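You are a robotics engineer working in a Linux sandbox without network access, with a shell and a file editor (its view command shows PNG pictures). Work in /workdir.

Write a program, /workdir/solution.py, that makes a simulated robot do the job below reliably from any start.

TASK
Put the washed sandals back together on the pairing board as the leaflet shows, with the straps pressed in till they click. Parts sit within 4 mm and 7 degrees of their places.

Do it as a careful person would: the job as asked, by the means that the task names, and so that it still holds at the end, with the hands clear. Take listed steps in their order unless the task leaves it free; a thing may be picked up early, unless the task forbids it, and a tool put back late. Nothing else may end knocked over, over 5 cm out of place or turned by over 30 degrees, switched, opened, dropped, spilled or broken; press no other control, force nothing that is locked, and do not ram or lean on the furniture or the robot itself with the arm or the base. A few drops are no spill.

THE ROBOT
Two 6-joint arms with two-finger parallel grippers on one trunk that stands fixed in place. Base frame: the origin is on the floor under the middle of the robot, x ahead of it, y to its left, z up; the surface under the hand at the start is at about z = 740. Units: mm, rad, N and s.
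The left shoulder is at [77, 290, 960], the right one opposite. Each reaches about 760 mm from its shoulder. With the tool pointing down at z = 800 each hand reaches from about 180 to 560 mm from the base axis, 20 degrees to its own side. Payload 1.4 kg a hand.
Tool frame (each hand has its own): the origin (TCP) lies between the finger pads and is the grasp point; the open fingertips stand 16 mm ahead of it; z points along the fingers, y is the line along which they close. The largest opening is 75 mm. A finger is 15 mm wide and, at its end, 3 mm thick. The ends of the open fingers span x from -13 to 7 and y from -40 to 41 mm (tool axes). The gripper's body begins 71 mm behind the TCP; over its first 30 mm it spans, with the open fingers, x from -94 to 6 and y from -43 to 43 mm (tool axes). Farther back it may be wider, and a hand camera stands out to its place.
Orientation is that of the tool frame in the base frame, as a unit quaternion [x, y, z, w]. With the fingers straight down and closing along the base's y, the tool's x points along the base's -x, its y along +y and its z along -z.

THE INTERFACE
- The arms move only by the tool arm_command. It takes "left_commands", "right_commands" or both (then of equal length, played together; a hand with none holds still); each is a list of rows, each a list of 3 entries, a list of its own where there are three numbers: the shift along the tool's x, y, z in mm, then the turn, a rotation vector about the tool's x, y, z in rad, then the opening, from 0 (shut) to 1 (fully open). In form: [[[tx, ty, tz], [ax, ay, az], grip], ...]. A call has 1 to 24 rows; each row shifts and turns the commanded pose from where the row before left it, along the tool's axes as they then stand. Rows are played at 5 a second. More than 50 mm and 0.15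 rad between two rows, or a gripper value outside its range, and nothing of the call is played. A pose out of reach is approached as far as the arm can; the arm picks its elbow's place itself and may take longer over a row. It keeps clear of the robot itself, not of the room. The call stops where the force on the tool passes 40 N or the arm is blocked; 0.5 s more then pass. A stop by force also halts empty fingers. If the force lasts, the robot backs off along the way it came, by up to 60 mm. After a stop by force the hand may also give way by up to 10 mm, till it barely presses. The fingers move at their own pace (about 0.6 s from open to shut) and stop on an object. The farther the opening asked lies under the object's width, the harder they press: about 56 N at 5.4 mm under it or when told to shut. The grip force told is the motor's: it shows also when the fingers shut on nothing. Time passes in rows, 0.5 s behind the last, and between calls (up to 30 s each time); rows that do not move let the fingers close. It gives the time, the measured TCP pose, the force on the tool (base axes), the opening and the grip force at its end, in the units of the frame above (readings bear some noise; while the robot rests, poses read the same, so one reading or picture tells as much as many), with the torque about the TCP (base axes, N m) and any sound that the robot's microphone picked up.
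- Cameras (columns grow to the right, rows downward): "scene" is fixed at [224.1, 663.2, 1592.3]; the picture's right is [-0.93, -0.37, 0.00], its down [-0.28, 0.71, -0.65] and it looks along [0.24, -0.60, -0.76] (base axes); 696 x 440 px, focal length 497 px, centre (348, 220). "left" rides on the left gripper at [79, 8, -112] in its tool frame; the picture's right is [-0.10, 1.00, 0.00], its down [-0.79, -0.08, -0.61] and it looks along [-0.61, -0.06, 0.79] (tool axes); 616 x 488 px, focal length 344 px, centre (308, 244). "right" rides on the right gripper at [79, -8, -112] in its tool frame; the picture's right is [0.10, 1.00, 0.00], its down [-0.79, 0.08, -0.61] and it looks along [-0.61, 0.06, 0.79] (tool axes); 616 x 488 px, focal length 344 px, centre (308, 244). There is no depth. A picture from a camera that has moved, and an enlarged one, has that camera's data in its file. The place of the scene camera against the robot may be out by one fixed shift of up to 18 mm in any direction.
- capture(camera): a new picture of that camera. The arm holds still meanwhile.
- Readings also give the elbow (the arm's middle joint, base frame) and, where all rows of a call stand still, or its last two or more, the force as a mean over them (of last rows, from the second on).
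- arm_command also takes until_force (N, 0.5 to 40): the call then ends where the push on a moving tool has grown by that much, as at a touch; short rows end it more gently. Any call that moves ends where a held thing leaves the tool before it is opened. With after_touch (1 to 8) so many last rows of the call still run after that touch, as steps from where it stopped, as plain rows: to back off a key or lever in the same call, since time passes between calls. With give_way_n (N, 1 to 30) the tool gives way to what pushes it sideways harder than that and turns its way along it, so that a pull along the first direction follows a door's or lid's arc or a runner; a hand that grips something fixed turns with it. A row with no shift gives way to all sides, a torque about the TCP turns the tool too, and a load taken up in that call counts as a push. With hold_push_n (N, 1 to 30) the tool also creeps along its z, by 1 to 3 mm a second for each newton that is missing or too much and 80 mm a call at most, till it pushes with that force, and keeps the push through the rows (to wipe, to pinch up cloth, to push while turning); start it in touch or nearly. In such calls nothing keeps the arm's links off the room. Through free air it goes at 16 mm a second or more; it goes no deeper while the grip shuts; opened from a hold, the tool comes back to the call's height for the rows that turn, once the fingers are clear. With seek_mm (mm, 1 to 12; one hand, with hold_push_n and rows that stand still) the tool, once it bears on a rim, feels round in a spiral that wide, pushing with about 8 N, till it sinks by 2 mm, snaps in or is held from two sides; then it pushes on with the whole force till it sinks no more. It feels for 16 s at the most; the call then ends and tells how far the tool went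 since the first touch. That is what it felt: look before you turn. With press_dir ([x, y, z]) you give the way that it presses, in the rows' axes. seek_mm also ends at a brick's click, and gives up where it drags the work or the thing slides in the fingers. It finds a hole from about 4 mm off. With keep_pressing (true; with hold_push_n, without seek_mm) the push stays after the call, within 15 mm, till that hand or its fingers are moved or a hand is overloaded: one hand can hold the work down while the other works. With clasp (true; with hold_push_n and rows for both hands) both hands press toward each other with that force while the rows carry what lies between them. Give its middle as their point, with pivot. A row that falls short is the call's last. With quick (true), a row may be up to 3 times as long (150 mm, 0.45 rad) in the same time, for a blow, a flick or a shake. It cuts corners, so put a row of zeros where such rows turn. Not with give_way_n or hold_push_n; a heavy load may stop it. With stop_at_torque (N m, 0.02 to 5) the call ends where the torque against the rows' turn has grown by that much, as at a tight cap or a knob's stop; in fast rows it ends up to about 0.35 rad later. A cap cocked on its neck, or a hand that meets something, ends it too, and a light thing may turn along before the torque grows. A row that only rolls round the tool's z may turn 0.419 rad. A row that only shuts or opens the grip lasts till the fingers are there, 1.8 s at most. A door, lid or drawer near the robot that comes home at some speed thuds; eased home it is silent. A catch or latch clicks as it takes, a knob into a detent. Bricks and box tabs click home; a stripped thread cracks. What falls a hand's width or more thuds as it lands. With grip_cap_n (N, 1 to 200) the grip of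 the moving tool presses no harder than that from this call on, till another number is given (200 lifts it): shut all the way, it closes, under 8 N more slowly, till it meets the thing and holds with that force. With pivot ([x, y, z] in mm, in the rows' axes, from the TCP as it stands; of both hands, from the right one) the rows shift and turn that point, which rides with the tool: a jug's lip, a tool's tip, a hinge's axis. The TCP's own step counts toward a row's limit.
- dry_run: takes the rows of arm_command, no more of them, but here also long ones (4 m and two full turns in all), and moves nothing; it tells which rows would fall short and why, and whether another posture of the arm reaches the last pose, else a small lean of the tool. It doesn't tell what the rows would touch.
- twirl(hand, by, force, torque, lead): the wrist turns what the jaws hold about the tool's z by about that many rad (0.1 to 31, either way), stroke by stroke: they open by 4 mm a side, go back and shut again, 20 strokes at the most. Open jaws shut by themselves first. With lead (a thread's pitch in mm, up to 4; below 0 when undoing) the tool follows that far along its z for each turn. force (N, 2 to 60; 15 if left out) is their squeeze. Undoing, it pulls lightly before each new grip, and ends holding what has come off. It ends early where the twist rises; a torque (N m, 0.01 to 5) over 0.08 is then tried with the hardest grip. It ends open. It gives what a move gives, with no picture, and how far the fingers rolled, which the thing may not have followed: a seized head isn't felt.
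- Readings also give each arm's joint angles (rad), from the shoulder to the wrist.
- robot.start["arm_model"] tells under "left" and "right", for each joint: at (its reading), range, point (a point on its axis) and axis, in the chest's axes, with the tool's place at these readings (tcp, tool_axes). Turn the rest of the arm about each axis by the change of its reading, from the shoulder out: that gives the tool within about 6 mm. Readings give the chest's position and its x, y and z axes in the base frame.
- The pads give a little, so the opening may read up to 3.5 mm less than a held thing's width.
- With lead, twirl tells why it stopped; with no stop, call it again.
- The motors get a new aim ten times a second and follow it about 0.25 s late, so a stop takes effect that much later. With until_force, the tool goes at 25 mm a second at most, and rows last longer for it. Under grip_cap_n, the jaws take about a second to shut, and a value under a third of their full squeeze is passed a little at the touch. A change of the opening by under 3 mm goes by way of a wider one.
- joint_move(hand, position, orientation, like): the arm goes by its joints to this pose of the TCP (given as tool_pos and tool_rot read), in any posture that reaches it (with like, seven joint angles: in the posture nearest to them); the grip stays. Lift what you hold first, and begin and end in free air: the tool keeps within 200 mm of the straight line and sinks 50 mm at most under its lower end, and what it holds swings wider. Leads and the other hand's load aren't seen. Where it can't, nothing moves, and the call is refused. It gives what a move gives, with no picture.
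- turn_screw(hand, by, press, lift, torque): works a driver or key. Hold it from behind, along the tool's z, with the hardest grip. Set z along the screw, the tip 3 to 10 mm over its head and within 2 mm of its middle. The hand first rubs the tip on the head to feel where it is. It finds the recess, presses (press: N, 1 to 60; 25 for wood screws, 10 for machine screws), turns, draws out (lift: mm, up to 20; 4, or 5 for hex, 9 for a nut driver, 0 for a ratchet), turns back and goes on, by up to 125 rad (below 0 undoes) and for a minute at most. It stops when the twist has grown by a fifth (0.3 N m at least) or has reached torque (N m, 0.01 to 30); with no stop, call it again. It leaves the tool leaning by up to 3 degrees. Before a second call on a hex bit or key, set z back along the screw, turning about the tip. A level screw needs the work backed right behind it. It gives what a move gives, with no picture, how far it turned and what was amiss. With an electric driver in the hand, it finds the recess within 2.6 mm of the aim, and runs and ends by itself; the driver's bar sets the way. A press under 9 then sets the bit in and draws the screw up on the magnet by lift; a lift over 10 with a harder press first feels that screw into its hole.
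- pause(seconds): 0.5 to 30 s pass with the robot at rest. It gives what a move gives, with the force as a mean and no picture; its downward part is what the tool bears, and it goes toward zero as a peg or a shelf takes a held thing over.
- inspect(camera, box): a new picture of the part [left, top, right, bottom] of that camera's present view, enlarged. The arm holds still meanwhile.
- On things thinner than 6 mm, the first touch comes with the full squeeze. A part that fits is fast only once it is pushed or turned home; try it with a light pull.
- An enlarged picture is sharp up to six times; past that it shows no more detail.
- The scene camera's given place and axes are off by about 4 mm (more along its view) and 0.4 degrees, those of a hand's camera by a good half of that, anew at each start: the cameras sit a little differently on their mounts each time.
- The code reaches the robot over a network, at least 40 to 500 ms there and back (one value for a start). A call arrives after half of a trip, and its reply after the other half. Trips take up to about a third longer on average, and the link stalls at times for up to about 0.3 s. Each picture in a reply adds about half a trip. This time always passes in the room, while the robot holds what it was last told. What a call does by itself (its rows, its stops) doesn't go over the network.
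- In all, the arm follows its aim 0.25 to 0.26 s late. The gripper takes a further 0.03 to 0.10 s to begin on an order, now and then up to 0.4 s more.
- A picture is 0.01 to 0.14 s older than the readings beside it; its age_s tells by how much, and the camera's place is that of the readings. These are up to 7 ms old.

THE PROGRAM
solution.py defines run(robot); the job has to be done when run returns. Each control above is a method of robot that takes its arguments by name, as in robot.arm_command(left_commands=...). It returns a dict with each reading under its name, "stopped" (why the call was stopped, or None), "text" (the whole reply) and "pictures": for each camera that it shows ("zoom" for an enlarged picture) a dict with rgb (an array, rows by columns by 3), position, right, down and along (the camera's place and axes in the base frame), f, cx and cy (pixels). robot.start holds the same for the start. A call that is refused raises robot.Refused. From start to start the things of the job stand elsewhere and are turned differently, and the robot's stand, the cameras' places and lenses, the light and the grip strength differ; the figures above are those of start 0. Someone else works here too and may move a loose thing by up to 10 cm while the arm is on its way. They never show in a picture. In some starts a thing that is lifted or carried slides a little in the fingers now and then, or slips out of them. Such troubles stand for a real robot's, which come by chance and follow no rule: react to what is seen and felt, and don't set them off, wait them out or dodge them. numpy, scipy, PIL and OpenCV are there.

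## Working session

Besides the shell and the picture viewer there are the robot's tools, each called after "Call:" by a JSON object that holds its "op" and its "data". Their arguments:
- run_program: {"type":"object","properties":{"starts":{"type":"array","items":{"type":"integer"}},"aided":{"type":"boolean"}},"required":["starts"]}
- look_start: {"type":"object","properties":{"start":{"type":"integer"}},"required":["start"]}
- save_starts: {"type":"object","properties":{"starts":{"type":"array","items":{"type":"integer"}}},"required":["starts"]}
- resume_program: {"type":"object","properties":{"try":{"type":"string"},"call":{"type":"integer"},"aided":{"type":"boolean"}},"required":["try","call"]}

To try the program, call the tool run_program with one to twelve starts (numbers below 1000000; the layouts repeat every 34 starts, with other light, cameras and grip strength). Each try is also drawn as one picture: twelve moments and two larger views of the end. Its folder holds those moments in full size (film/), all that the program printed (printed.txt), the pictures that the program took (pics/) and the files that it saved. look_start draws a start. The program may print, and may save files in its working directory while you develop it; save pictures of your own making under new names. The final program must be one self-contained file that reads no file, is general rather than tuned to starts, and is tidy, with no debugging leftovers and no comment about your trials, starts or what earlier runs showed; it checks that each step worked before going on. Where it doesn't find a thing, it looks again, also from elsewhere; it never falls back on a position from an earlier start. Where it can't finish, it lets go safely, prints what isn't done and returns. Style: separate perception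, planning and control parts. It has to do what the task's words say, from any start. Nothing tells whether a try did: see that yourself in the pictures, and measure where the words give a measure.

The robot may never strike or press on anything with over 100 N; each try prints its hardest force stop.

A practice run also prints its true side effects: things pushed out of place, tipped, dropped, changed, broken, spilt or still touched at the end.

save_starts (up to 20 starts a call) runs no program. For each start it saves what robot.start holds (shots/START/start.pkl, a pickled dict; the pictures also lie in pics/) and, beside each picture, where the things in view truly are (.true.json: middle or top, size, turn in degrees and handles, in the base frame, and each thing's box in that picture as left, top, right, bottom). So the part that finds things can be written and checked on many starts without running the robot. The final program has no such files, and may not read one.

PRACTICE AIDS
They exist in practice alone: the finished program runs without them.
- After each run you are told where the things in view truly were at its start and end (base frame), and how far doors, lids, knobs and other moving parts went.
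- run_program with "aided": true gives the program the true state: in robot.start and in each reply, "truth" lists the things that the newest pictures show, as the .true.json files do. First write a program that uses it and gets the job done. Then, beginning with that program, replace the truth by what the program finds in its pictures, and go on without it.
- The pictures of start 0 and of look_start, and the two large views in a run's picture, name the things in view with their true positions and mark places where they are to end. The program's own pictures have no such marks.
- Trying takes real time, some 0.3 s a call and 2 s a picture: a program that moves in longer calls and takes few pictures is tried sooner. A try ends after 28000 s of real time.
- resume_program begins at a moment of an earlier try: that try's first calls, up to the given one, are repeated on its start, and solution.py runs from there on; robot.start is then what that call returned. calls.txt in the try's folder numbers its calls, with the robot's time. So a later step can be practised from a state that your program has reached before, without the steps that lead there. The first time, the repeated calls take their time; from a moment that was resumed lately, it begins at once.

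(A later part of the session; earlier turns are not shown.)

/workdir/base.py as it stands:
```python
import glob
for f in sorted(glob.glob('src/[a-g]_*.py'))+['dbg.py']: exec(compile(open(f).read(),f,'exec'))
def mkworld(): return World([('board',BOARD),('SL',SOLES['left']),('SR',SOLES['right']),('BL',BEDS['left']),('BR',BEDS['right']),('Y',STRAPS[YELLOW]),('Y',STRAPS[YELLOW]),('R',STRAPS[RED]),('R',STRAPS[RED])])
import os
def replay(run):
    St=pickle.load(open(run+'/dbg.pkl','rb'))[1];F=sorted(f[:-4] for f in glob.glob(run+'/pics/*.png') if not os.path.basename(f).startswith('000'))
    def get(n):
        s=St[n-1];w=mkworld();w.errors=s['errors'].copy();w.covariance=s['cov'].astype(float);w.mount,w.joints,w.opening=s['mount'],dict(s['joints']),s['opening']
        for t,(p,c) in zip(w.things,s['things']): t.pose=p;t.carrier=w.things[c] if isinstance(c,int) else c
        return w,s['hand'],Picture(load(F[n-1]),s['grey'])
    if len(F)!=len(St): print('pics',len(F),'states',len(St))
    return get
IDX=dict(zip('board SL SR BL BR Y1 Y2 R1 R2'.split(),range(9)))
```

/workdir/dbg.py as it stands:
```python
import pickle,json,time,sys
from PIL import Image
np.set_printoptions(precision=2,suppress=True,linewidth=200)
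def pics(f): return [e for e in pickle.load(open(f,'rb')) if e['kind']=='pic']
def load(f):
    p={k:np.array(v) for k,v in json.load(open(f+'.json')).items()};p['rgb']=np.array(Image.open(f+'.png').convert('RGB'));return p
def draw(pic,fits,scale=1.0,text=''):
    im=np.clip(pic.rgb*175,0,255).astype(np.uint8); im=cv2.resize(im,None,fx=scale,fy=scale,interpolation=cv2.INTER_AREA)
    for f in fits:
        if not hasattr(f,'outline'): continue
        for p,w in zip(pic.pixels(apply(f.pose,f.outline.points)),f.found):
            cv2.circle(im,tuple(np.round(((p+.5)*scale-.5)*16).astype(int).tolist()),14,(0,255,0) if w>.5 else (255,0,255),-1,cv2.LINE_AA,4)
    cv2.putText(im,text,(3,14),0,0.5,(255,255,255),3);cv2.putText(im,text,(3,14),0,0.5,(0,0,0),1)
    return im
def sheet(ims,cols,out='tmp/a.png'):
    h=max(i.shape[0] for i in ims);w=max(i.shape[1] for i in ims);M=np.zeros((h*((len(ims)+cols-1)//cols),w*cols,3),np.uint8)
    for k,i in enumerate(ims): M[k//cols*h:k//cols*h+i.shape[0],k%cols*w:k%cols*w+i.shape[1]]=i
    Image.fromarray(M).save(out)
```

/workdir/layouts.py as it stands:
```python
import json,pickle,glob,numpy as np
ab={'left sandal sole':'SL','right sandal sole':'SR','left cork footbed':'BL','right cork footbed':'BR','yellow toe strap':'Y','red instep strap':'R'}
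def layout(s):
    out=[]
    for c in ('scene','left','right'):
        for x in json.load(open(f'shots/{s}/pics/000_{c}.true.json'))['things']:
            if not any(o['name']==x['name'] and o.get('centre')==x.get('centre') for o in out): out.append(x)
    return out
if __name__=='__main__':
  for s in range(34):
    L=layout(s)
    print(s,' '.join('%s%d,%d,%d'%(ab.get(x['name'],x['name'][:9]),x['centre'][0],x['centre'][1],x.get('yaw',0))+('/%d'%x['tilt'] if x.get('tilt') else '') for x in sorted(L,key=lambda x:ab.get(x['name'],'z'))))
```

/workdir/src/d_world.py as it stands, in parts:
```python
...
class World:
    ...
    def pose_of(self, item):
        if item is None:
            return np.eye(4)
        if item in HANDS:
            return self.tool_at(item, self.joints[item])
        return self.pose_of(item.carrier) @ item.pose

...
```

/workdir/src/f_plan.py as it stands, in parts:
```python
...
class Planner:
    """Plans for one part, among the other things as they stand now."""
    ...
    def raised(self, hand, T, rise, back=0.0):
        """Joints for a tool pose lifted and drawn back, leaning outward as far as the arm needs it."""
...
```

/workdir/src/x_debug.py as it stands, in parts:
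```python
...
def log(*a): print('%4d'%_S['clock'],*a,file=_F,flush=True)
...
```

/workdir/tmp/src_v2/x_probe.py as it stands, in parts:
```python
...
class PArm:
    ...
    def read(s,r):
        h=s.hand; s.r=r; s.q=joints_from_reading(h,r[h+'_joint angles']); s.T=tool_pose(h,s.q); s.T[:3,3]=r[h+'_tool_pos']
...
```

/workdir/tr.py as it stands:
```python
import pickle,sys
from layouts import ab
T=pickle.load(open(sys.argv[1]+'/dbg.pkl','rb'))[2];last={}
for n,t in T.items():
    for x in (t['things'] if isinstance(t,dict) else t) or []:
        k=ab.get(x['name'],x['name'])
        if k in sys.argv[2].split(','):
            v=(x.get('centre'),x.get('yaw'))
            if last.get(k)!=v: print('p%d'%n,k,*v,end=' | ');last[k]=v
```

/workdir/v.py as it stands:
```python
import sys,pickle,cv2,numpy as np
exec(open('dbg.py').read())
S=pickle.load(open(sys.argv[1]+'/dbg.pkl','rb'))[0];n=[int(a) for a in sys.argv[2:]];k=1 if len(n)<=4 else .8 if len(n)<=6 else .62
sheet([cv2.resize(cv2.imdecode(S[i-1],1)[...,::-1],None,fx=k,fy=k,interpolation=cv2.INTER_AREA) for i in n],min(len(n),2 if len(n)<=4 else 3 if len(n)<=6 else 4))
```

Call:
{"op": "run_program", "data": {"starts": [1,8,14,29], "aided": true}}

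```text
start 1: the program ran to its end; ended at 740 s after 309 calls; force stops 0; side effects: none; picture: runs/021_start1/film.png
truly, at the start (base frame, mm): left sandal sole middle [563.0, 183.0, 748.0], turned -1.0 degrees; left cork footbed middle [543.0, -475.0, 747.0], turned 169.0 degrees; right sandal sole middle [517.0, -303.0, 748.0], turned 5.0 degrees; right cork footbed middle [532.0, 395.0, 747.0], turned 6.0 degrees; yellow toe strap middle [395.0, -30.0, 764.0], turned -34.0 degrees; red instep strap middle [716.0, 299.0, 772.0], turned -105.0 degrees; yellow toe strap middle [408.0, -182.0, 764.0], turned 174.0 degrees; red instep strap middle [677.0, -351.0, 772.0], turned -91.0 degrees; red scrap tray middle [540.0, 600.0, 752.0], turned -90.0 degrees
truly, at the end (base frame, mm): left sandal sole middle [559.0, 8.0, 760.0], turned 0.0 degrees; left cork footbed middle [559.0, 9.0, 769.0], turned 0.0 degrees; right sandal sole middle [559.0, -108.0, 760.0], turned 0.0 degrees; right cork footbed middle [554.0, -114.0, 774.0], turned 0.0 degrees; yellow toe strap middle [395.0, -30.0, 764.0], turned -34.0 degrees; red instep strap middle [716.0, 299.0, 772.0], turned -105.0 degrees; red instep strap middle [677.0, -351.0, 772.0], turned -91.0 degrees; steel sieve middle [445.0, -685.0, 748.0], turned -90.0 degrees; red scrap tray middle [540.0, 600.0, 752.0], turned -90.0 degrees; red drain bung middle [542.0, -685.0, 760.0], turned -90.0 degrees
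right footbed: it sits too crookedly in the fingers
right footbed: no hand can get at it
right footbed: no hand can get at it
right footbed: no hand can get at it
right footbed: no hand can get at it
right footbed: no hand can get at it
right footbed: no hand can get at it
right footbed: no hand can get at it
right footbed: no hand can get at it
right footbed: no hand can get at it
right footbed: no hand can get at it
Not done: right footbed, left toe strap, right toe strap, left instep strap, right instep strap

start 8: the program ran to its end; ended at 1125 s after 510 calls; force stops 0; side effects: none; picture: runs/021_start8/film.png
truly, at the start (base frame, mm): left sandal sole middle [551.0, 111.0, 748.0], turned -172.0 degrees; left cork footbed middle [497.0, -460.0, 747.0], turned -160.0 degrees; right sandal sole middle [493.0, -321.0, 748.0], turned -3.0 degrees; right cork footbed middle [485.0, 288.0, 747.0], turned 174.0 degrees; yellow toe strap middle [374.0, 3.0, 764.0], turned 26.0 degrees; red instep strap middle [728.0, 226.0, 772.0], turned 175.0 degrees; yellow toe strap middle [419.0, -192.0, 764.0], turned -6.0 degrees; red instep strap middle [640.0, -470.0, 772.0], turned 163.0 degrees; red scrap tray middle [540.0, 550.0, 752.0], turned -90.0 degrees; steel sieve middle [445.0, -735.0, 748.0], turned -90.0 degrees
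truly, at the end (base frame, mm): left sandal sole middle [559.0, -41.0, 760.0], turned 0.0 degrees; left cork footbed middle [560.0, -41.0, 769.0], turned 0.0 degrees; right sandal sole middle [559.0, -158.0, 760.0], turned -1.0 degrees; right cork footbed middle [560.0, -157.0, 769.0], turned -1.0 degrees; yellow toe strap middle [599.0, -41.0, 782.0], turned 0.0 degrees; red instep strap middle [728.0, 226.0, 772.0], turned 175.0 degrees; yellow toe strap middle [600.0, -159.0, 782.0], turned -2.0 degrees; red instep strap middle [541.0, -157.0, 790.0], turned 178.0 degrees; red scrap tray middle [540.0, 550.0, 752.0], turned -90.0 degrees; steel sieve middle [445.0, -735.0, 748.0], turned -90.0 degrees; red drain bung middle [542.0, -735.0, 760.0], turned -90.0 degrees
right footbed: it does not go into the sole
left instep strap: no hand can get at it
left instep strap: no hand can get at it
left instep strap: no hand can get at it
left instep strap: no hand can get at it
left instep strap: no hand can get at it
left instep strap: no hand can get at it
left instep strap: no hand can get at it
left instep strap: no hand can get at it
left instep strap: no hand can get at it
left instep strap: no hand can get at it
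left instep strap: no hand can get at it
left instep strap: no hand can get at it
Not done: left instep strap

start 14: the program ran to its end; ended at 555 s after 268 calls; force stops 0; side effects: none; picture: runs/021_start14/film.png
truly, at the start (base frame, mm): left sandal sole middle [581.0, 252.0, 748.0], turned 5.0 degrees; left cork footbed middle [465.0, -437.0, 747.0], turned -80.0 degrees; right sandal sole middle [575.0, -230.0, 748.0], turned -5.0 degrees; right cork footbed middle [513.0, 465.0, 747.0], turned 157.0 degrees; yellow toe strap middle [426.0, 147.0, 764.0], turned 94.0 degrees; red instep strap middle [691.0, 353.0, 772.0], turned 99.0 degrees; yellow toe strap middle [481.0, -141.0, 765.0], turned -86.0 degrees; red instep strap middle [392.0, -199.0, 772.0], turned 166.0 degrees
truly, at the end (base frame, mm): left sandal sole middle [559.0, 59.0, 760.0], turned 1.0 degrees; left cork footbed middle [560.0, 59.0, 769.0], turned 0.0 degrees; right sandal sole middle [558.0, -60.0, 760.0], turned 0.0 degrees; right cork footbed middle [557.0, -60.0, 769.0], turned -1.0 degrees; yellow toe strap middle [600.0, 59.0, 782.0], turned 0.0 degrees; red instep strap middle [541.0, 59.0, 790.0], turned 1.0 degrees; yellow toe strap middle [599.0, -60.0, 782.0], turned 0.0 degrees; red instep strap middle [540.0, -60.0, 790.0], turned 180.0 degrees; steel sieve middle [445.0, -635.0, 748.0], turned -90.0 degrees; red drain bung middle [542.0, -635.0, 760.0], turned -90.0 degrees; red scrap tray middle [540.0, 650.0, 752.0], turned -90.0 degrees; wooden draining board middle [590.0, -635.0, 748.0], turned -90.0 degrees; blue roller brush middle [623.0, -635.0, 771.0], turned -90.0 degrees
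Both sandals are together.

start 29: the program ran to its end; ended at 704 s after 324 calls; force stops 0; side effects: none; picture: runs/021_start29/film.png
truly, at the start (base frame, mm): left sandal sole middle [498.0, 270.0, 748.0], turned -3.0 degrees; left cork footbed middle [501.0, -379.0, 747.0], turned 112.0 degrees; right sandal sole middle [475.0, -154.0, 748.0], turned -7.0 degrees; right cork footbed middle [531.0, 418.0, 747.0], turned -149.0 degrees; yellow toe strap middle [380.0, 97.0, 764.0], turned 8.0 degrees; red instep strap middle [643.0, 246.0, 772.0], turned -154.0 degrees; yellow toe strap middle [390.0, -11.0, 764.0], turned -10.0 degrees; red instep strap middle [744.0, -289.0, 772.0], turned 55.0 degrees; steel sieve middle [445.0, -585.0, 748.0], turned -90.0 degrees; red scrap tray middle [540.0, 700.0, 752.0], turned -90.0 degrees; red drain bung middle [542.0, -585.0, 760.0], turned -90.0 degrees; wooden draining board middle [590.0, -585.0, 748.0], turned -90.0 degrees; blue roller brush middle [623.0, -585.0, 771.0], turned -90.0 degrees
truly, at the end (base frame, mm): left sandal sole middle [557.0, 107.0, 760.0], turned -1.0 degrees; left cork footbed middle [558.0, 107.0, 769.0], turned -1.0 degrees; right sandal sole middle [560.0, -8.0, 760.0], turned 0.0 degrees; right cork footbed middle [561.0, -8.0, 769.0], turned 0.0 degrees; yellow toe strap middle [598.0, 107.0, 782.0], turned -1.0 degrees; red instep strap middle [539.0, 107.0, 790.0], turned 180.0 degrees; yellow toe strap middle [601.0, -8.0, 782.0], turned 0.0 degrees; red instep strap middle [542.0, -8.0, 790.0], turned 180.0 degrees; steel sieve middle [445.0, -585.0, 748.0], turned -90.0 degrees; red drain bung middle [542.0, -585.0, 760.0], turned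 -90.0 degrees; wooden draining board middle [590.0, -585.0, 748.0], turned -90.0 degrees; blue roller brush middle [623.0, -585.0, 771.0], turned -90.0 degrees; red scrap tray middle [540.0, 700.0, 752.0], turned -90.0 degrees
Both sandals are together.
```

```bash
cd /workdir; ./L 021 0 | grep -v -e CHECK -e "no hand" | cut -c1-120 | sed 's/\[[-0. ]*\]$//; s/ final / f/; s/cost //'
```

```text
== runs/021_start1
  62 PICK SL left 0.4 f1 at -51 lean 25 cant 0 from 562,178,-2 to 556,3,-0
 128 PUT_IN SL True ssDssDssD [-0.4  0.2  1.   0.1  0.1  0. ]
 128 PICK SR right 0.1 f1 at -49 lean 10 cant 0 from 512,-310,4 to 556,-115,-0
 179 PUT_IN SR True ssD [ 0.1  0.1  1.2  0.   0.1 -0.1]
 179 PICK BL right 5.9 f0 at -15 lean 20 cant 0 from 536,-483,168 to 507,-316,-90
 203   SLID p39 load BL 1.00/173 [ 1.  -1.3  1.3  0.8 -6.3  0.5] 
 228 PICK BL right 0.7 f1 at -22 lean 30 cant 0 from 509,-318,-90 to 555,1,-1
 245   SLID p45 load BL 0.85/103 [10.8  1.2 -0.3 -0.1 -0.2 -1.5] 
 275 PUT_IN BL True ssDbPD [-0.3  0.6  0.6 -0.3  0.3  0.1]
 275 PICK BR left 3.0 f1 at -60 lean 40 cant 0 from 534,389,5 to 555,-116,-1
 304   SLID p56 load BR 0.54/58 [-2.9 -9.3  8.   1.4 -4.6 -8.6] 
 304 MISHAP p56 it sits too crookedly in the fingers
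 304 PUT_IN BR False  [ -9.1 -15.   52.3  -5.9 -13.1  -9.3]
 336 PICK Y1 right 0.8 f0 at -0 lean 14 cant 0 from 404,-188,-7 to 375,79,0
 739 END pics 99 real 459 cpu 83
== runs/021_start14
  52 PICK SL left 0.2 f1 at -51 lean 20 cant 0 from 585,255,4 to 560,61,-1
  96 PUT_IN SL True ssD [-0.9  0.9  0.8 -0.   0.1  0.1]
  96 PICK SR right 1.3 f1 at -49 lean 10 cant 0 from 575,-231,-6 to 560,-57,-1
 154 PUT_IN SR True sssD [ 0.1 -0.6  0.5  0.3  0.4 -0.2]
 154 PICK BL right 1.5 f1 at -23 lean 35 cant 0 from 457,-441,-80 to 558,56,-1
 205 PUT_IN BL True sssDbPD [ 0.8  0.5 -0.  -0.1  0.4  0. ]
 205 PICK BR left 6.7 f0 at -16 lean 15 cant 0 from 522,462,156 to 508,243,-90
 237   SLID p43 load BR 0.99/178 [ 1.1  1.7  2.  -0.5 -7.6 -0.7] 
 262 PICK BR left 1.7 f1 at -41 lean 35 cant 0 from 507,243,-90 to 556,-64,-2
 313 PUT_IN BR True ssDbPD [-1.4 -0.6 -0.   0.1 -0.  -0.6]
 326 PICK Y1 left 2.7 f1 at -0 lean 35 cant 15 from 429,145,93 to 597,52,-1
 346   SLID p60 load Y1 0.89/51 [ 0.  -0.3  0.6 -0.6 -3.6 -0.2] 
 378 PUT_IN Y1 True ssDbP/ 
 378 PICK Y2 right 2.1 f1 at 0 lean 35 cant -10 from 480,-149,92 to 597,-69,178
 427 PUT_IN Y2 True ssDbP/ 
 427 PICK R1 left 3.2 f1 at -0 lean 42 cant 0 from 703,342,97 to 545,51,-1
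 484 PUT_IN R1 True ssDbP/ 
 484 PICK R2 right 0.7 f1 at 0 lean 28 cant -5 from 389,-205,164 to 540,-67,178
 541 PUT_IN R2 True sssDbP/bb 
 555 END pics 95 real 405 cpu 48
== runs/021_start29
  57 PICK SL left 0.1 f1 at -49 lean 10 cant 0 from 500,271,-3 to 561,108,0
 103 PUT_IN SL True ssD [-1.3 -1.3  0.6 -0.1  0.2 -0. ]
 103 PICK SR right 0.4 f1 at -51 lean 25 cant 0 from 477,-155,-7 to 561,-8,0
 187 PUT_IN SR True sssDssDsDsDsDsD [-1.1 -0.5  1.3 -0.1  0.2 -0.2]
 187 PICK BL right 5.8 f0 at -18 lean 0 cant 0 from 503,-382,112 to 445,-145,-45
 240 PICK BL left 0.7 f1 at -22 lean 30 cant 0 from 446,-148,-45 to 558,105,-0
 277   SLID p48 load BL 0.95/111 [-1.1 -0.8 -0.1 -0.4  5.   0.3] 
 304 PUT_IN BL True ssDbPD [-0.6 -0.8  0.8 -0.1  0.2 -0. ]
 304 PICK BR left 6.0 f0 at -16 lean 15 cant 0 from 533,417,-149 to 444,295,-90
 351 PICK BR left 1.0 f1 at -22 lean 30 cant 0 from 448,296,-90 to 557,-11,-0
 401 PUT_IN BR True ssDbPD [-0.1  0.   0.4  0.1  0.2 -0. ]
 415 PICK Y2 left 2.0 f1 at -0 lean 35 cant 10 from 381,96,8 to 597,104,-0
 469 PUT_IN Y2 True ssDb/ 
 469 PICK Y1 right 3.2 f1 at 0 lean 35 cant -15 from 391,-13,171 to 598,-10,180
 525 PUT_IN Y1 True ssDbP/ 
 525 PICK R1 left 1.8 f1 at -0 lean 35 cant 10 from 644,244,26 to 539,105,-1
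 583 PUT_IN R1 True sssDb/ 
 596 PICK R2 right 8.7 f0 at 0 lean 56 cant 10 from 743,-292,54 to 400,30,165
 637 PICK R2 right 1.1 f1 at 0 lean 35 cant -5 from 399,32,164 to 538,-12,180
 683 PUT_IN R2 True ssDbP/ 
 704 END pics 117 real 500 cpu 56
== runs/021_start8
  54 PICK SL left 5.9 f0 at -44 lean 30 cant 0 from 550,110,-173 to 442,145,60
  86   SLID p11 load SL 0.92/553 [  1.4   0.7  10.2   1.2 -10.8  -0.6] 
 115 PICK SL right 0.4 f1 at -51 lean 20 cant 0 from 439,148,60 to 558,-44,-0
 199 PUT_IN SL True sDssDsD [-1.4  1.   0.9 -0.2  0.1 -0.1]
 199 PICK SR right 0.0 f1 at -49 lean 5 cant 0 from 489,-327,-3 to 555,-163,-0
 247 PUT_IN SR True sssD [-0.5 -0.6  1.   0.   0.1 -0.2]
 247 PICK BL right 5.4 f0 at -17 lean 10 cant 0 from 491,-468,-160 to 461,-343,75
 300 PICK BL right 0.4 f1 at -21 lean 25 cant 0 from 462,-341,75 to 553,-47,-1
 325   SLID p51 load BL 0.77/91 [-0.5 -1.   1.7 -3.7 -0.6 -0.3] 
 364 PUT_IN BL True sssssDbPD [ 0.4  0.4  0.3 -0.5  0.3 -0. ]
 376 PICK BR left 5.7 f0 at -18 lean 0 cant 0 from 482,284,174 to 439,140,75
 397   SLID p64 load BR 0.97/128 [ 0.7 -0.1  1.4 -0.4 -5.6  0. ] 
 417 PICK BR right 0.8 f1 at -21 lean 25 cant 0 from 439,140,75 to 552,-165,-1
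 460   SLID p71 load BR 0.95/109 [-1.7 -0.7  0.   1.   6.7  0. ] 
 594 MISHAP p100 it does not go into the sole
 594 PUT_IN BR False sDbPDsDbPDsssDbPDssDbPDssDbPDsDbPDsDbPDsDbPD [ 5.  -3.   5.9 -0.1 -1.1 -0.2]
 614 PICK BR right 0.5 f1 at -21 lean 25 cant 0 from 570,-320,0 to 552,-164,-2
 667 PUT_IN BR True sssDbPD [-0.4  0.3  0.5  0.2  0.2 -0. ]
 667 PICK Y2 right 2.4 f1 at -0 lean 35 cant -15 from 370,-2,25 to 593,-48,-0
 729 PUT_IN Y2 True sssDsDbPPP/ 
 729 PICK Y1 right 1.1 f1 at -0 lean -14 cant 10 from 414,-198,-6 to 593,-165,-2
 783 PUT_IN Y1 True ssDbP/ 
 879 PICK R2 right 3.9 f1 at 1 lean 7 cant -22 from 632,-479,163 to 534,-164,178
 938 PUT_IN R2 True sssDbP/ 
1125 END pics 178 real 832 cpu 111
```

```bash
cd /workdir && awk '$1>=280 && $1<=340' runs/021_start1/log.txt | cut -c1-110; python3 tr.py runs/021_start1 BR; echo; awk '$1>=455 && $1<=505' runs/021_start8/log.txt | grep -v '      p' | cut -c1-110;  python3 v.py runs/021_start1 54 55 56 57 58 59
```

```text
 287       p53 l BR 0.96/182 [-2.3 -1.5 -2.2  0.   0.1 -0.1] 
 287       p53 l R2 1.00/20 [-0.6  0.2  0.3 -0.1 -0.1 -0.1] 
 292       p54 l BR 0.97/153 [-1.5 -1.  -0.2  0.5 -0.1 -0.2] 
 296       p55 load BR 0.89/106 [ 1.   0.2  0.   1.3 -0.3  0.2] 
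 296   in hand [ 2.3  0.2  1.5  1.7 -0.6  0.1] width 44.5 reaches 1
 304       p56 l SR 0.95/242 [ 1.8 -0.3  3.8 -0.4 -0.1  0.3] 
 304   SLID p56 load BR 0.54/58 [-2.9 -9.3  8.   1.4 -4.6 -8.6] 
 304 MISHAP p56 it sits too crookedly in the fingers
 304 PUT_IN BR False  [ -9.1 -15.   52.3  -5.9 -13.1  -9.3]
 304     drag [ 5.2 21.9 19.3 13.8 12.4  8. ] sag [ 2.2 -0.9 -3.6 -3.9  0.5  1. ]
 304     forget BR free_hands
 323       p57 r board 0.99/136 [-1.   2.  -0.8  0.   0.   0.1] 
 323       p57 r R1 0.92/57 [-0.  -0.6 -0.9  0.  -0.2  0.1] 
 323       p57 r R2 0.88/28 [-0.  -0.5  0.  -0.1 -0.  -0.2] 
 336       p58 l board 0.79/85 [ 0.2 -4.5  2.2 -0.5 -0.2 -0.3] 
 336       p58 l Y1 0.68/41 [ 0.6 -0.3  0.2 -0.   0.1  0.2] 
 336       p58 l R1 0.89/55 [-0.6  0.5  0.3 -0.   0.1 -0.1] 
 336    p58 found BR [ 550.5 -122.3  772.8] yaw 1 tilt 8 share 0.99
 336 PICK Y1 right cost 0.8 final 0 at -0 lean 14 cant 0 from 404,-188,-7 to 375,79,0
p1 BR [532.0, 395.0, 747.0] 6.0 | p55 BR [530.0, 394.0, 790.0] 6.0 | p56 BR [551.0, -114.0, 812.0] -1.0 | p57 BR [554.0, -114.0, 774.0] 0.0 | 
 460   SLID p71 load BR 0.95/109 [-1.7 -0.7  0.   1.   6.7  0. ] 
 460   in hand [-3.1  0.3  1.4  1.3  7.  -0. ] width 46.6 reaches 3
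 473     p73 line_up [ 2.4  0.6 11.7  0.3 -2.   0.2] feet 8.5..15.0
 476     p74 dip_in [ 0.7 -0.1  5.5  0.1 -1.5  0.3] feet 3.1..7.9
 480     p75 lay_footbed [ 4.8  1.6  5.1  0.4 -0.8  0.1] feet 3.7..6.5
 486     p76 line_up [ 2.4 -0.2 11.5  0.1 -2.1 -0.1] feet 8.2..14.9
 489     p77 dip_in [ 0.  -1.3  4.8  0.1 -1.4 -0. ] feet 2.6..7.1
 493     p78 lay_footbed [ 3.4 -1.3  4.4 -0.2 -0.9  0.1] feet 3.0..5.8
 499     p79 line_up [ 2.2  3.8 11.6  0.3 -2.2  0.1] feet 8.1..15.1
 504     p80 line_up [ 2.5  2.2 10.6  0.2 -2.  -0. ] feet 7.5..13.7
```

View /workdir/tmp/a.png

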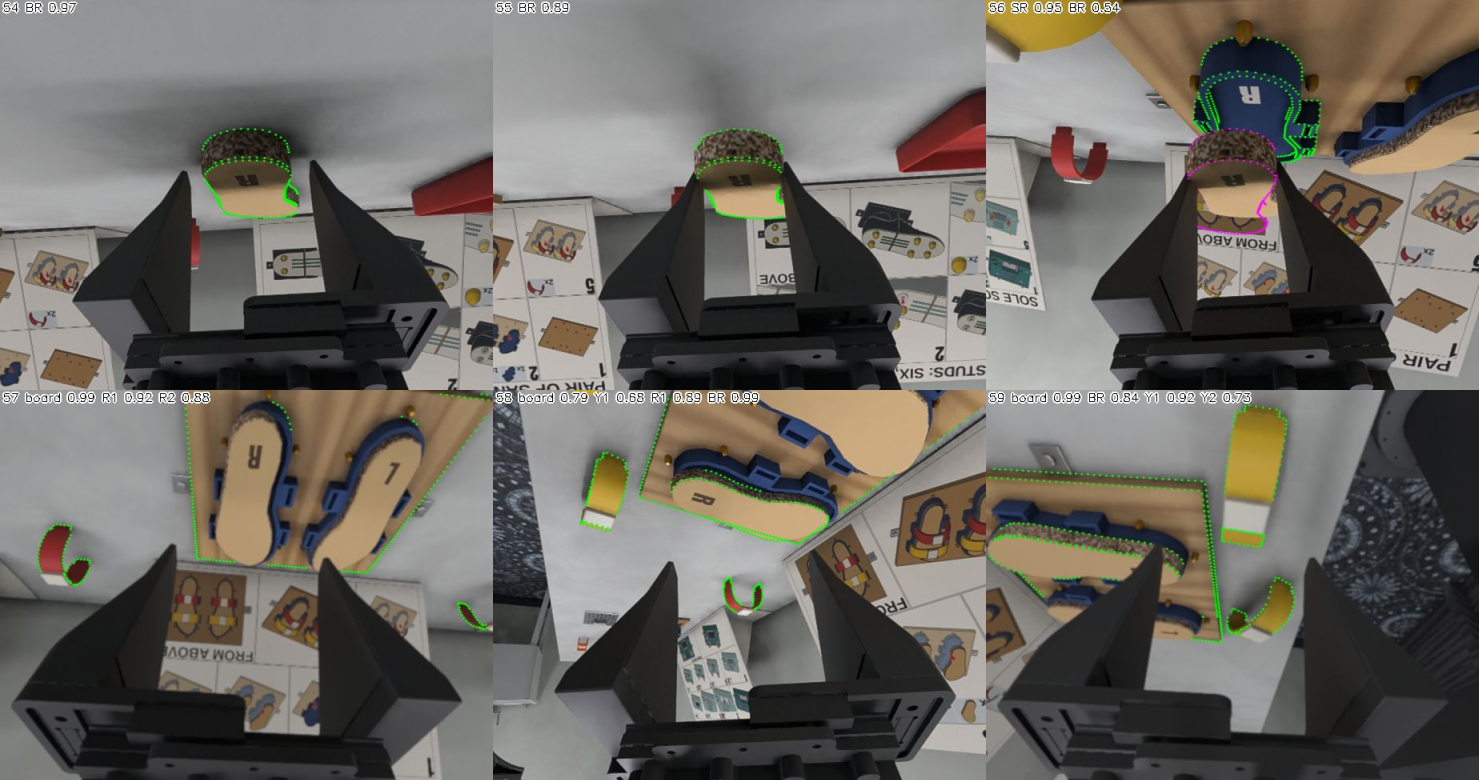

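```bash
cd /workdir && awk '{print}' runs/021_start8/calls.txt | grep -n "" | awk -F: '$1>150 && $1<200' | cut -c1-150 | grep -E " 4[45][0-9]\.| 46[0-2]\." ; cat src/x_exp.py | head -30; cat dbg.py
```

```text
187:187 441.8 s arm_command
188:188 444.5 s arm_command
189:189 444.7 s capture
190:190 448.4 s arm_command
191:191 448.6 s capture
192:192 452.1 s arm_command
193:193 452.4 s capture
194:194 454.1 s arm_command
195:195 459.6 s arm_command
196:196 460.7 s arm_command
197:197 460.9 s capture

def _exp_run(s):
    for arm in s.arms.values(): arm.reset_aim()
    s.survey(s.world.things)
    for step in (s.steps[0],s.steps[2],s.steps[3]):
        for seat in step: s.fill(seat)
Job.run=_exp_run
_K=[0]
@wrapm(Job,'insert')
def _(old,s,hand,thing,seat,place):
    if seat.base is s.board: return old(s,hand,thing,seat,place)
    world,arm=s.world,s.arms[hand];d=np.array([(1,0,0),(0,1,0),(0,-1,0),(-1,0,0)][_K[0]%4]);_K[0]+=1
    for off in (3.6,2.6,1.8,1.2,.6,0,0,0):
        p=shifted(place,d*off);log('TRY',d*off)
        error,lever=s.hover(hand,thing,seat,p,4)
        path=[arm.joints+np.eye(6)[1]*down/lever for down in (2,4,6,6)]
        home=world.joints_for(hand,world.pose_of(seat.base)@p@inv(thing.pose))
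        arm.follow(path+list(np.linspace(path[-1],home,4)))
        s.look_at_load(hand,thing,1.0,seat.base,s.close_up(seat))
        e=s.misfit(thing,world.pose_of(seat.base)@seat.place);log('RESULT aimed',d*off+place[:3,:3]@error[:3],'got',deg(e),arm.reply.get(hand+'_mean force'))
        if e[2]<6: break
    base=arm.aim.copy();J=jacobian(hand,arm.joints)[:3]
    for F in (3,6,10,15):
        dq=J.T@[0,0,-F]/STIFFNESS;arm.play(list(np.linspace(arm.aim,base+dq,3))+[base+dq]*3)
        s.look_at_load(hand,thing,.5,seat.base,s.close_up(seat));log('PRESS',F,deg(s.misfit(thing,world.pose_of(seat.base)@seat.place)),arm.reply.get(hand+'_mean force'))
    arm.play(list(np.linspace(arm.aim,base,4)))
import pickle,json,time,sys
from PIL import Image
np.set_printoptions(precision=2,suppress=True,linewidth=200)
def pics(f): return [e for e in pickle.load(open(f,'rb')) if e['kind']=='pic']
def load(f):
    p={k:np.array(v) for k,v in json.load(open(f+'.json')).items()};p['rgb']=np.array(Image.open(f+'.png').convert('RGB'));return p
def draw(pic,fits,scale=1.0,text=''):
    im=np.clip(pic.rgb*175,0,255).astype(np.uint8); im=cv2.resize(im,None,fx=scale,fy=scale,interpolation=cv2.INTER_AREA)
    for f in fits:
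        if not hasattr(f,'outline'): continue
        for p,w in zip(pic.pixels(apply(f.pose,f.outline.points)),f.found):
            cv2.circle(im,tuple(np.round(((p+.5)*scale-.5)*16).astype(int).tolist()),14,(0,255,0) if w>.5 else (255,0,255),-1,cv2.LINE_AA,4)
    cv2.putText(im,text,(3,14),0,0.5,(255,255,255),3);cv2.putText(im,text,(3,14),0,0.5,(0,0,0),1)
    return im
def sheet(ims,cols,out='tmp/a.png'):
    h=max(i.shape[0] for i in ims);w=max(i.shape[1] for i in ims);M=np.zeros((h*((len(ims)+cols-1)//cols),w*cols,3),np.uint8)
    for k,i in enumerate(ims): M[k//cols*h:k//cols*h+i.shape[0],k%cols*w:k%cols*w+i.shape[1]]=i
    Image.fromarray(M).save(out)
```

```bash
cd /workdir && cat > tmp/t2.py <<'E'
exec(open('base.py').read())
import re
for run in sorted(glob.glob('runs/021*')):
    g=replay(run);L=open(run+'/log.txt').read().split('\n')
    for i,l in enumerate(L):
        if 'in hand' in l:
            m=re.search(r'p(\d+) load (\w+) \S+ (\[.*\])',L[i-1]);n=int(m[1])
            if m[2][0] not in 'BS': continue
            w,h,p=g(n-1);P=Planner(w,None,None);q=w.joints[h]
            print(run[-3:],n,m[2],m[3].strip('[]').split()[4],'q',q[1:4],'dq',(P.raised(h,w.pose_of(h),25)-q)[1:4],(g(n)[0].joints[h]-q)[1:4])
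E
python3 tmp/t2.py
```

```text
rt1 13 SL -0.1 q [0.78 1.66 0.29] dq [-0.1   0.09 -0.07] [-0.15  0.13 -0.07]
rt1 29 SR -0.1 q [0.74 1.69 0.5 ] dq [-0.17  0.19 -0.19] [-0.2   0.17 -0.11]
rt1 39 BL -6.3 q [1.03 1.15 0.57] dq [-0.28  0.57 -0.65] [-0.32  0.55 -0.6 ]
rt1 45 BL -0.2 q [0.91 1.39 0.83] dq [-0.05 -0.02  0.07] [-0.08 -0.04  0.12]
rt1 55 BR -0.3 q [ 0.57  2.22 -0.34] dq [-0.08 -0.01  0.09] [-0.15 -0.02  0.17]
t14 10 SL 0.3 q [0.9  1.43 0.54] dq [-0.18  0.27 -0.3 ] [-0.23  0.32 -0.3 ]
t14 20 SR -0. q [0.94 1.31 0.68] dq [-0.27  0.44 -0.45] [-0.32  0.48 -0.44]
t14 31 BL -0.1 q [0.66 1.92 0.25] dq [-0.06 -0.02  0.08] [-0.11 -0.03  0.14]
t14 43 BR -7.6 q [1.11 1.   0.91] dq [-0.37  0.72 -0.79] [-0.4   0.7  -0.73]
t14 49 BR 0.2 q [1.01 1.24 1.08] dq [-0.04 -0.02  0.07] [-0.07 -0.05  0.12]
t29 10 SL -0. q [0.71 1.76 0.5 ] dq [-0.14  0.14 -0.11] [-0.2   0.17 -0.1 ]
t29 19 SR -0. q [0.58 2.02 0.19] dq [-0.06 -0.02  0.09] [-0.11 -0.05  0.16]
t29 42 BL -0.1 q [1.03 1.17 0.93] dq [-0.37  0.63 -0.66] [-0.43  0.66 -0.65]
t29 48 BL 5. q [1.07 1.11 0.43] dq [-0.23  0.55 -0.68] [-0.27  0.54 -0.63]
t29 59 BR -0.6 q [1.03 1.16 0.69] dq [-0.29  0.52 -0.55] [-0.32  0.5  -0.49]
t29 65 BR 0.1 q [0.75 1.71 0.81] dq [-0.05 -0.02  0.07] [-0.09 -0.04  0.14]
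rt8 11 SL -10.8 q [1.12 1.01 0.56] dq [-0.28  0.64 -0.77] [-0.28  0.54 -0.56]
rt8 20 SL 0.1 q [1.06 1.07 0.62] dq [-0.32  0.66 -0.75] [-0.33  0.6  -0.6 ]
rt8 33 SR -0. q [0.73 1.72 0.56] dq [-0.18  0.19 -0.17] [-0.25  0.23 -0.16]
rt8 44 BL -0.8 q [1.   1.19 0.78] dq [-0.3   0.52 -0.53] [-0.37  0.56 -0.54]
rt8 50 BL 0. q [0.72 1.73 0.66] dq [-0.05 -0.02  0.08] [-0.09 -0.05  0.14]
rt8 64 BR -5.6 q [1.05 1.13 0.95] dq [-0.39  0.63 -0.65] [-0.45  0.67 -0.66]
rt8 71 BR 6.7 q [1.13 0.96 0.58] dq [-0.31  0.73 -0.86] [-0.35  0.71 -0.8 ]
rt8 109 BR 0.4 q [0.83 1.56 0.27] dq [-0.12  0.16 -0.15] [-0.16  0.14 -0.09]
```

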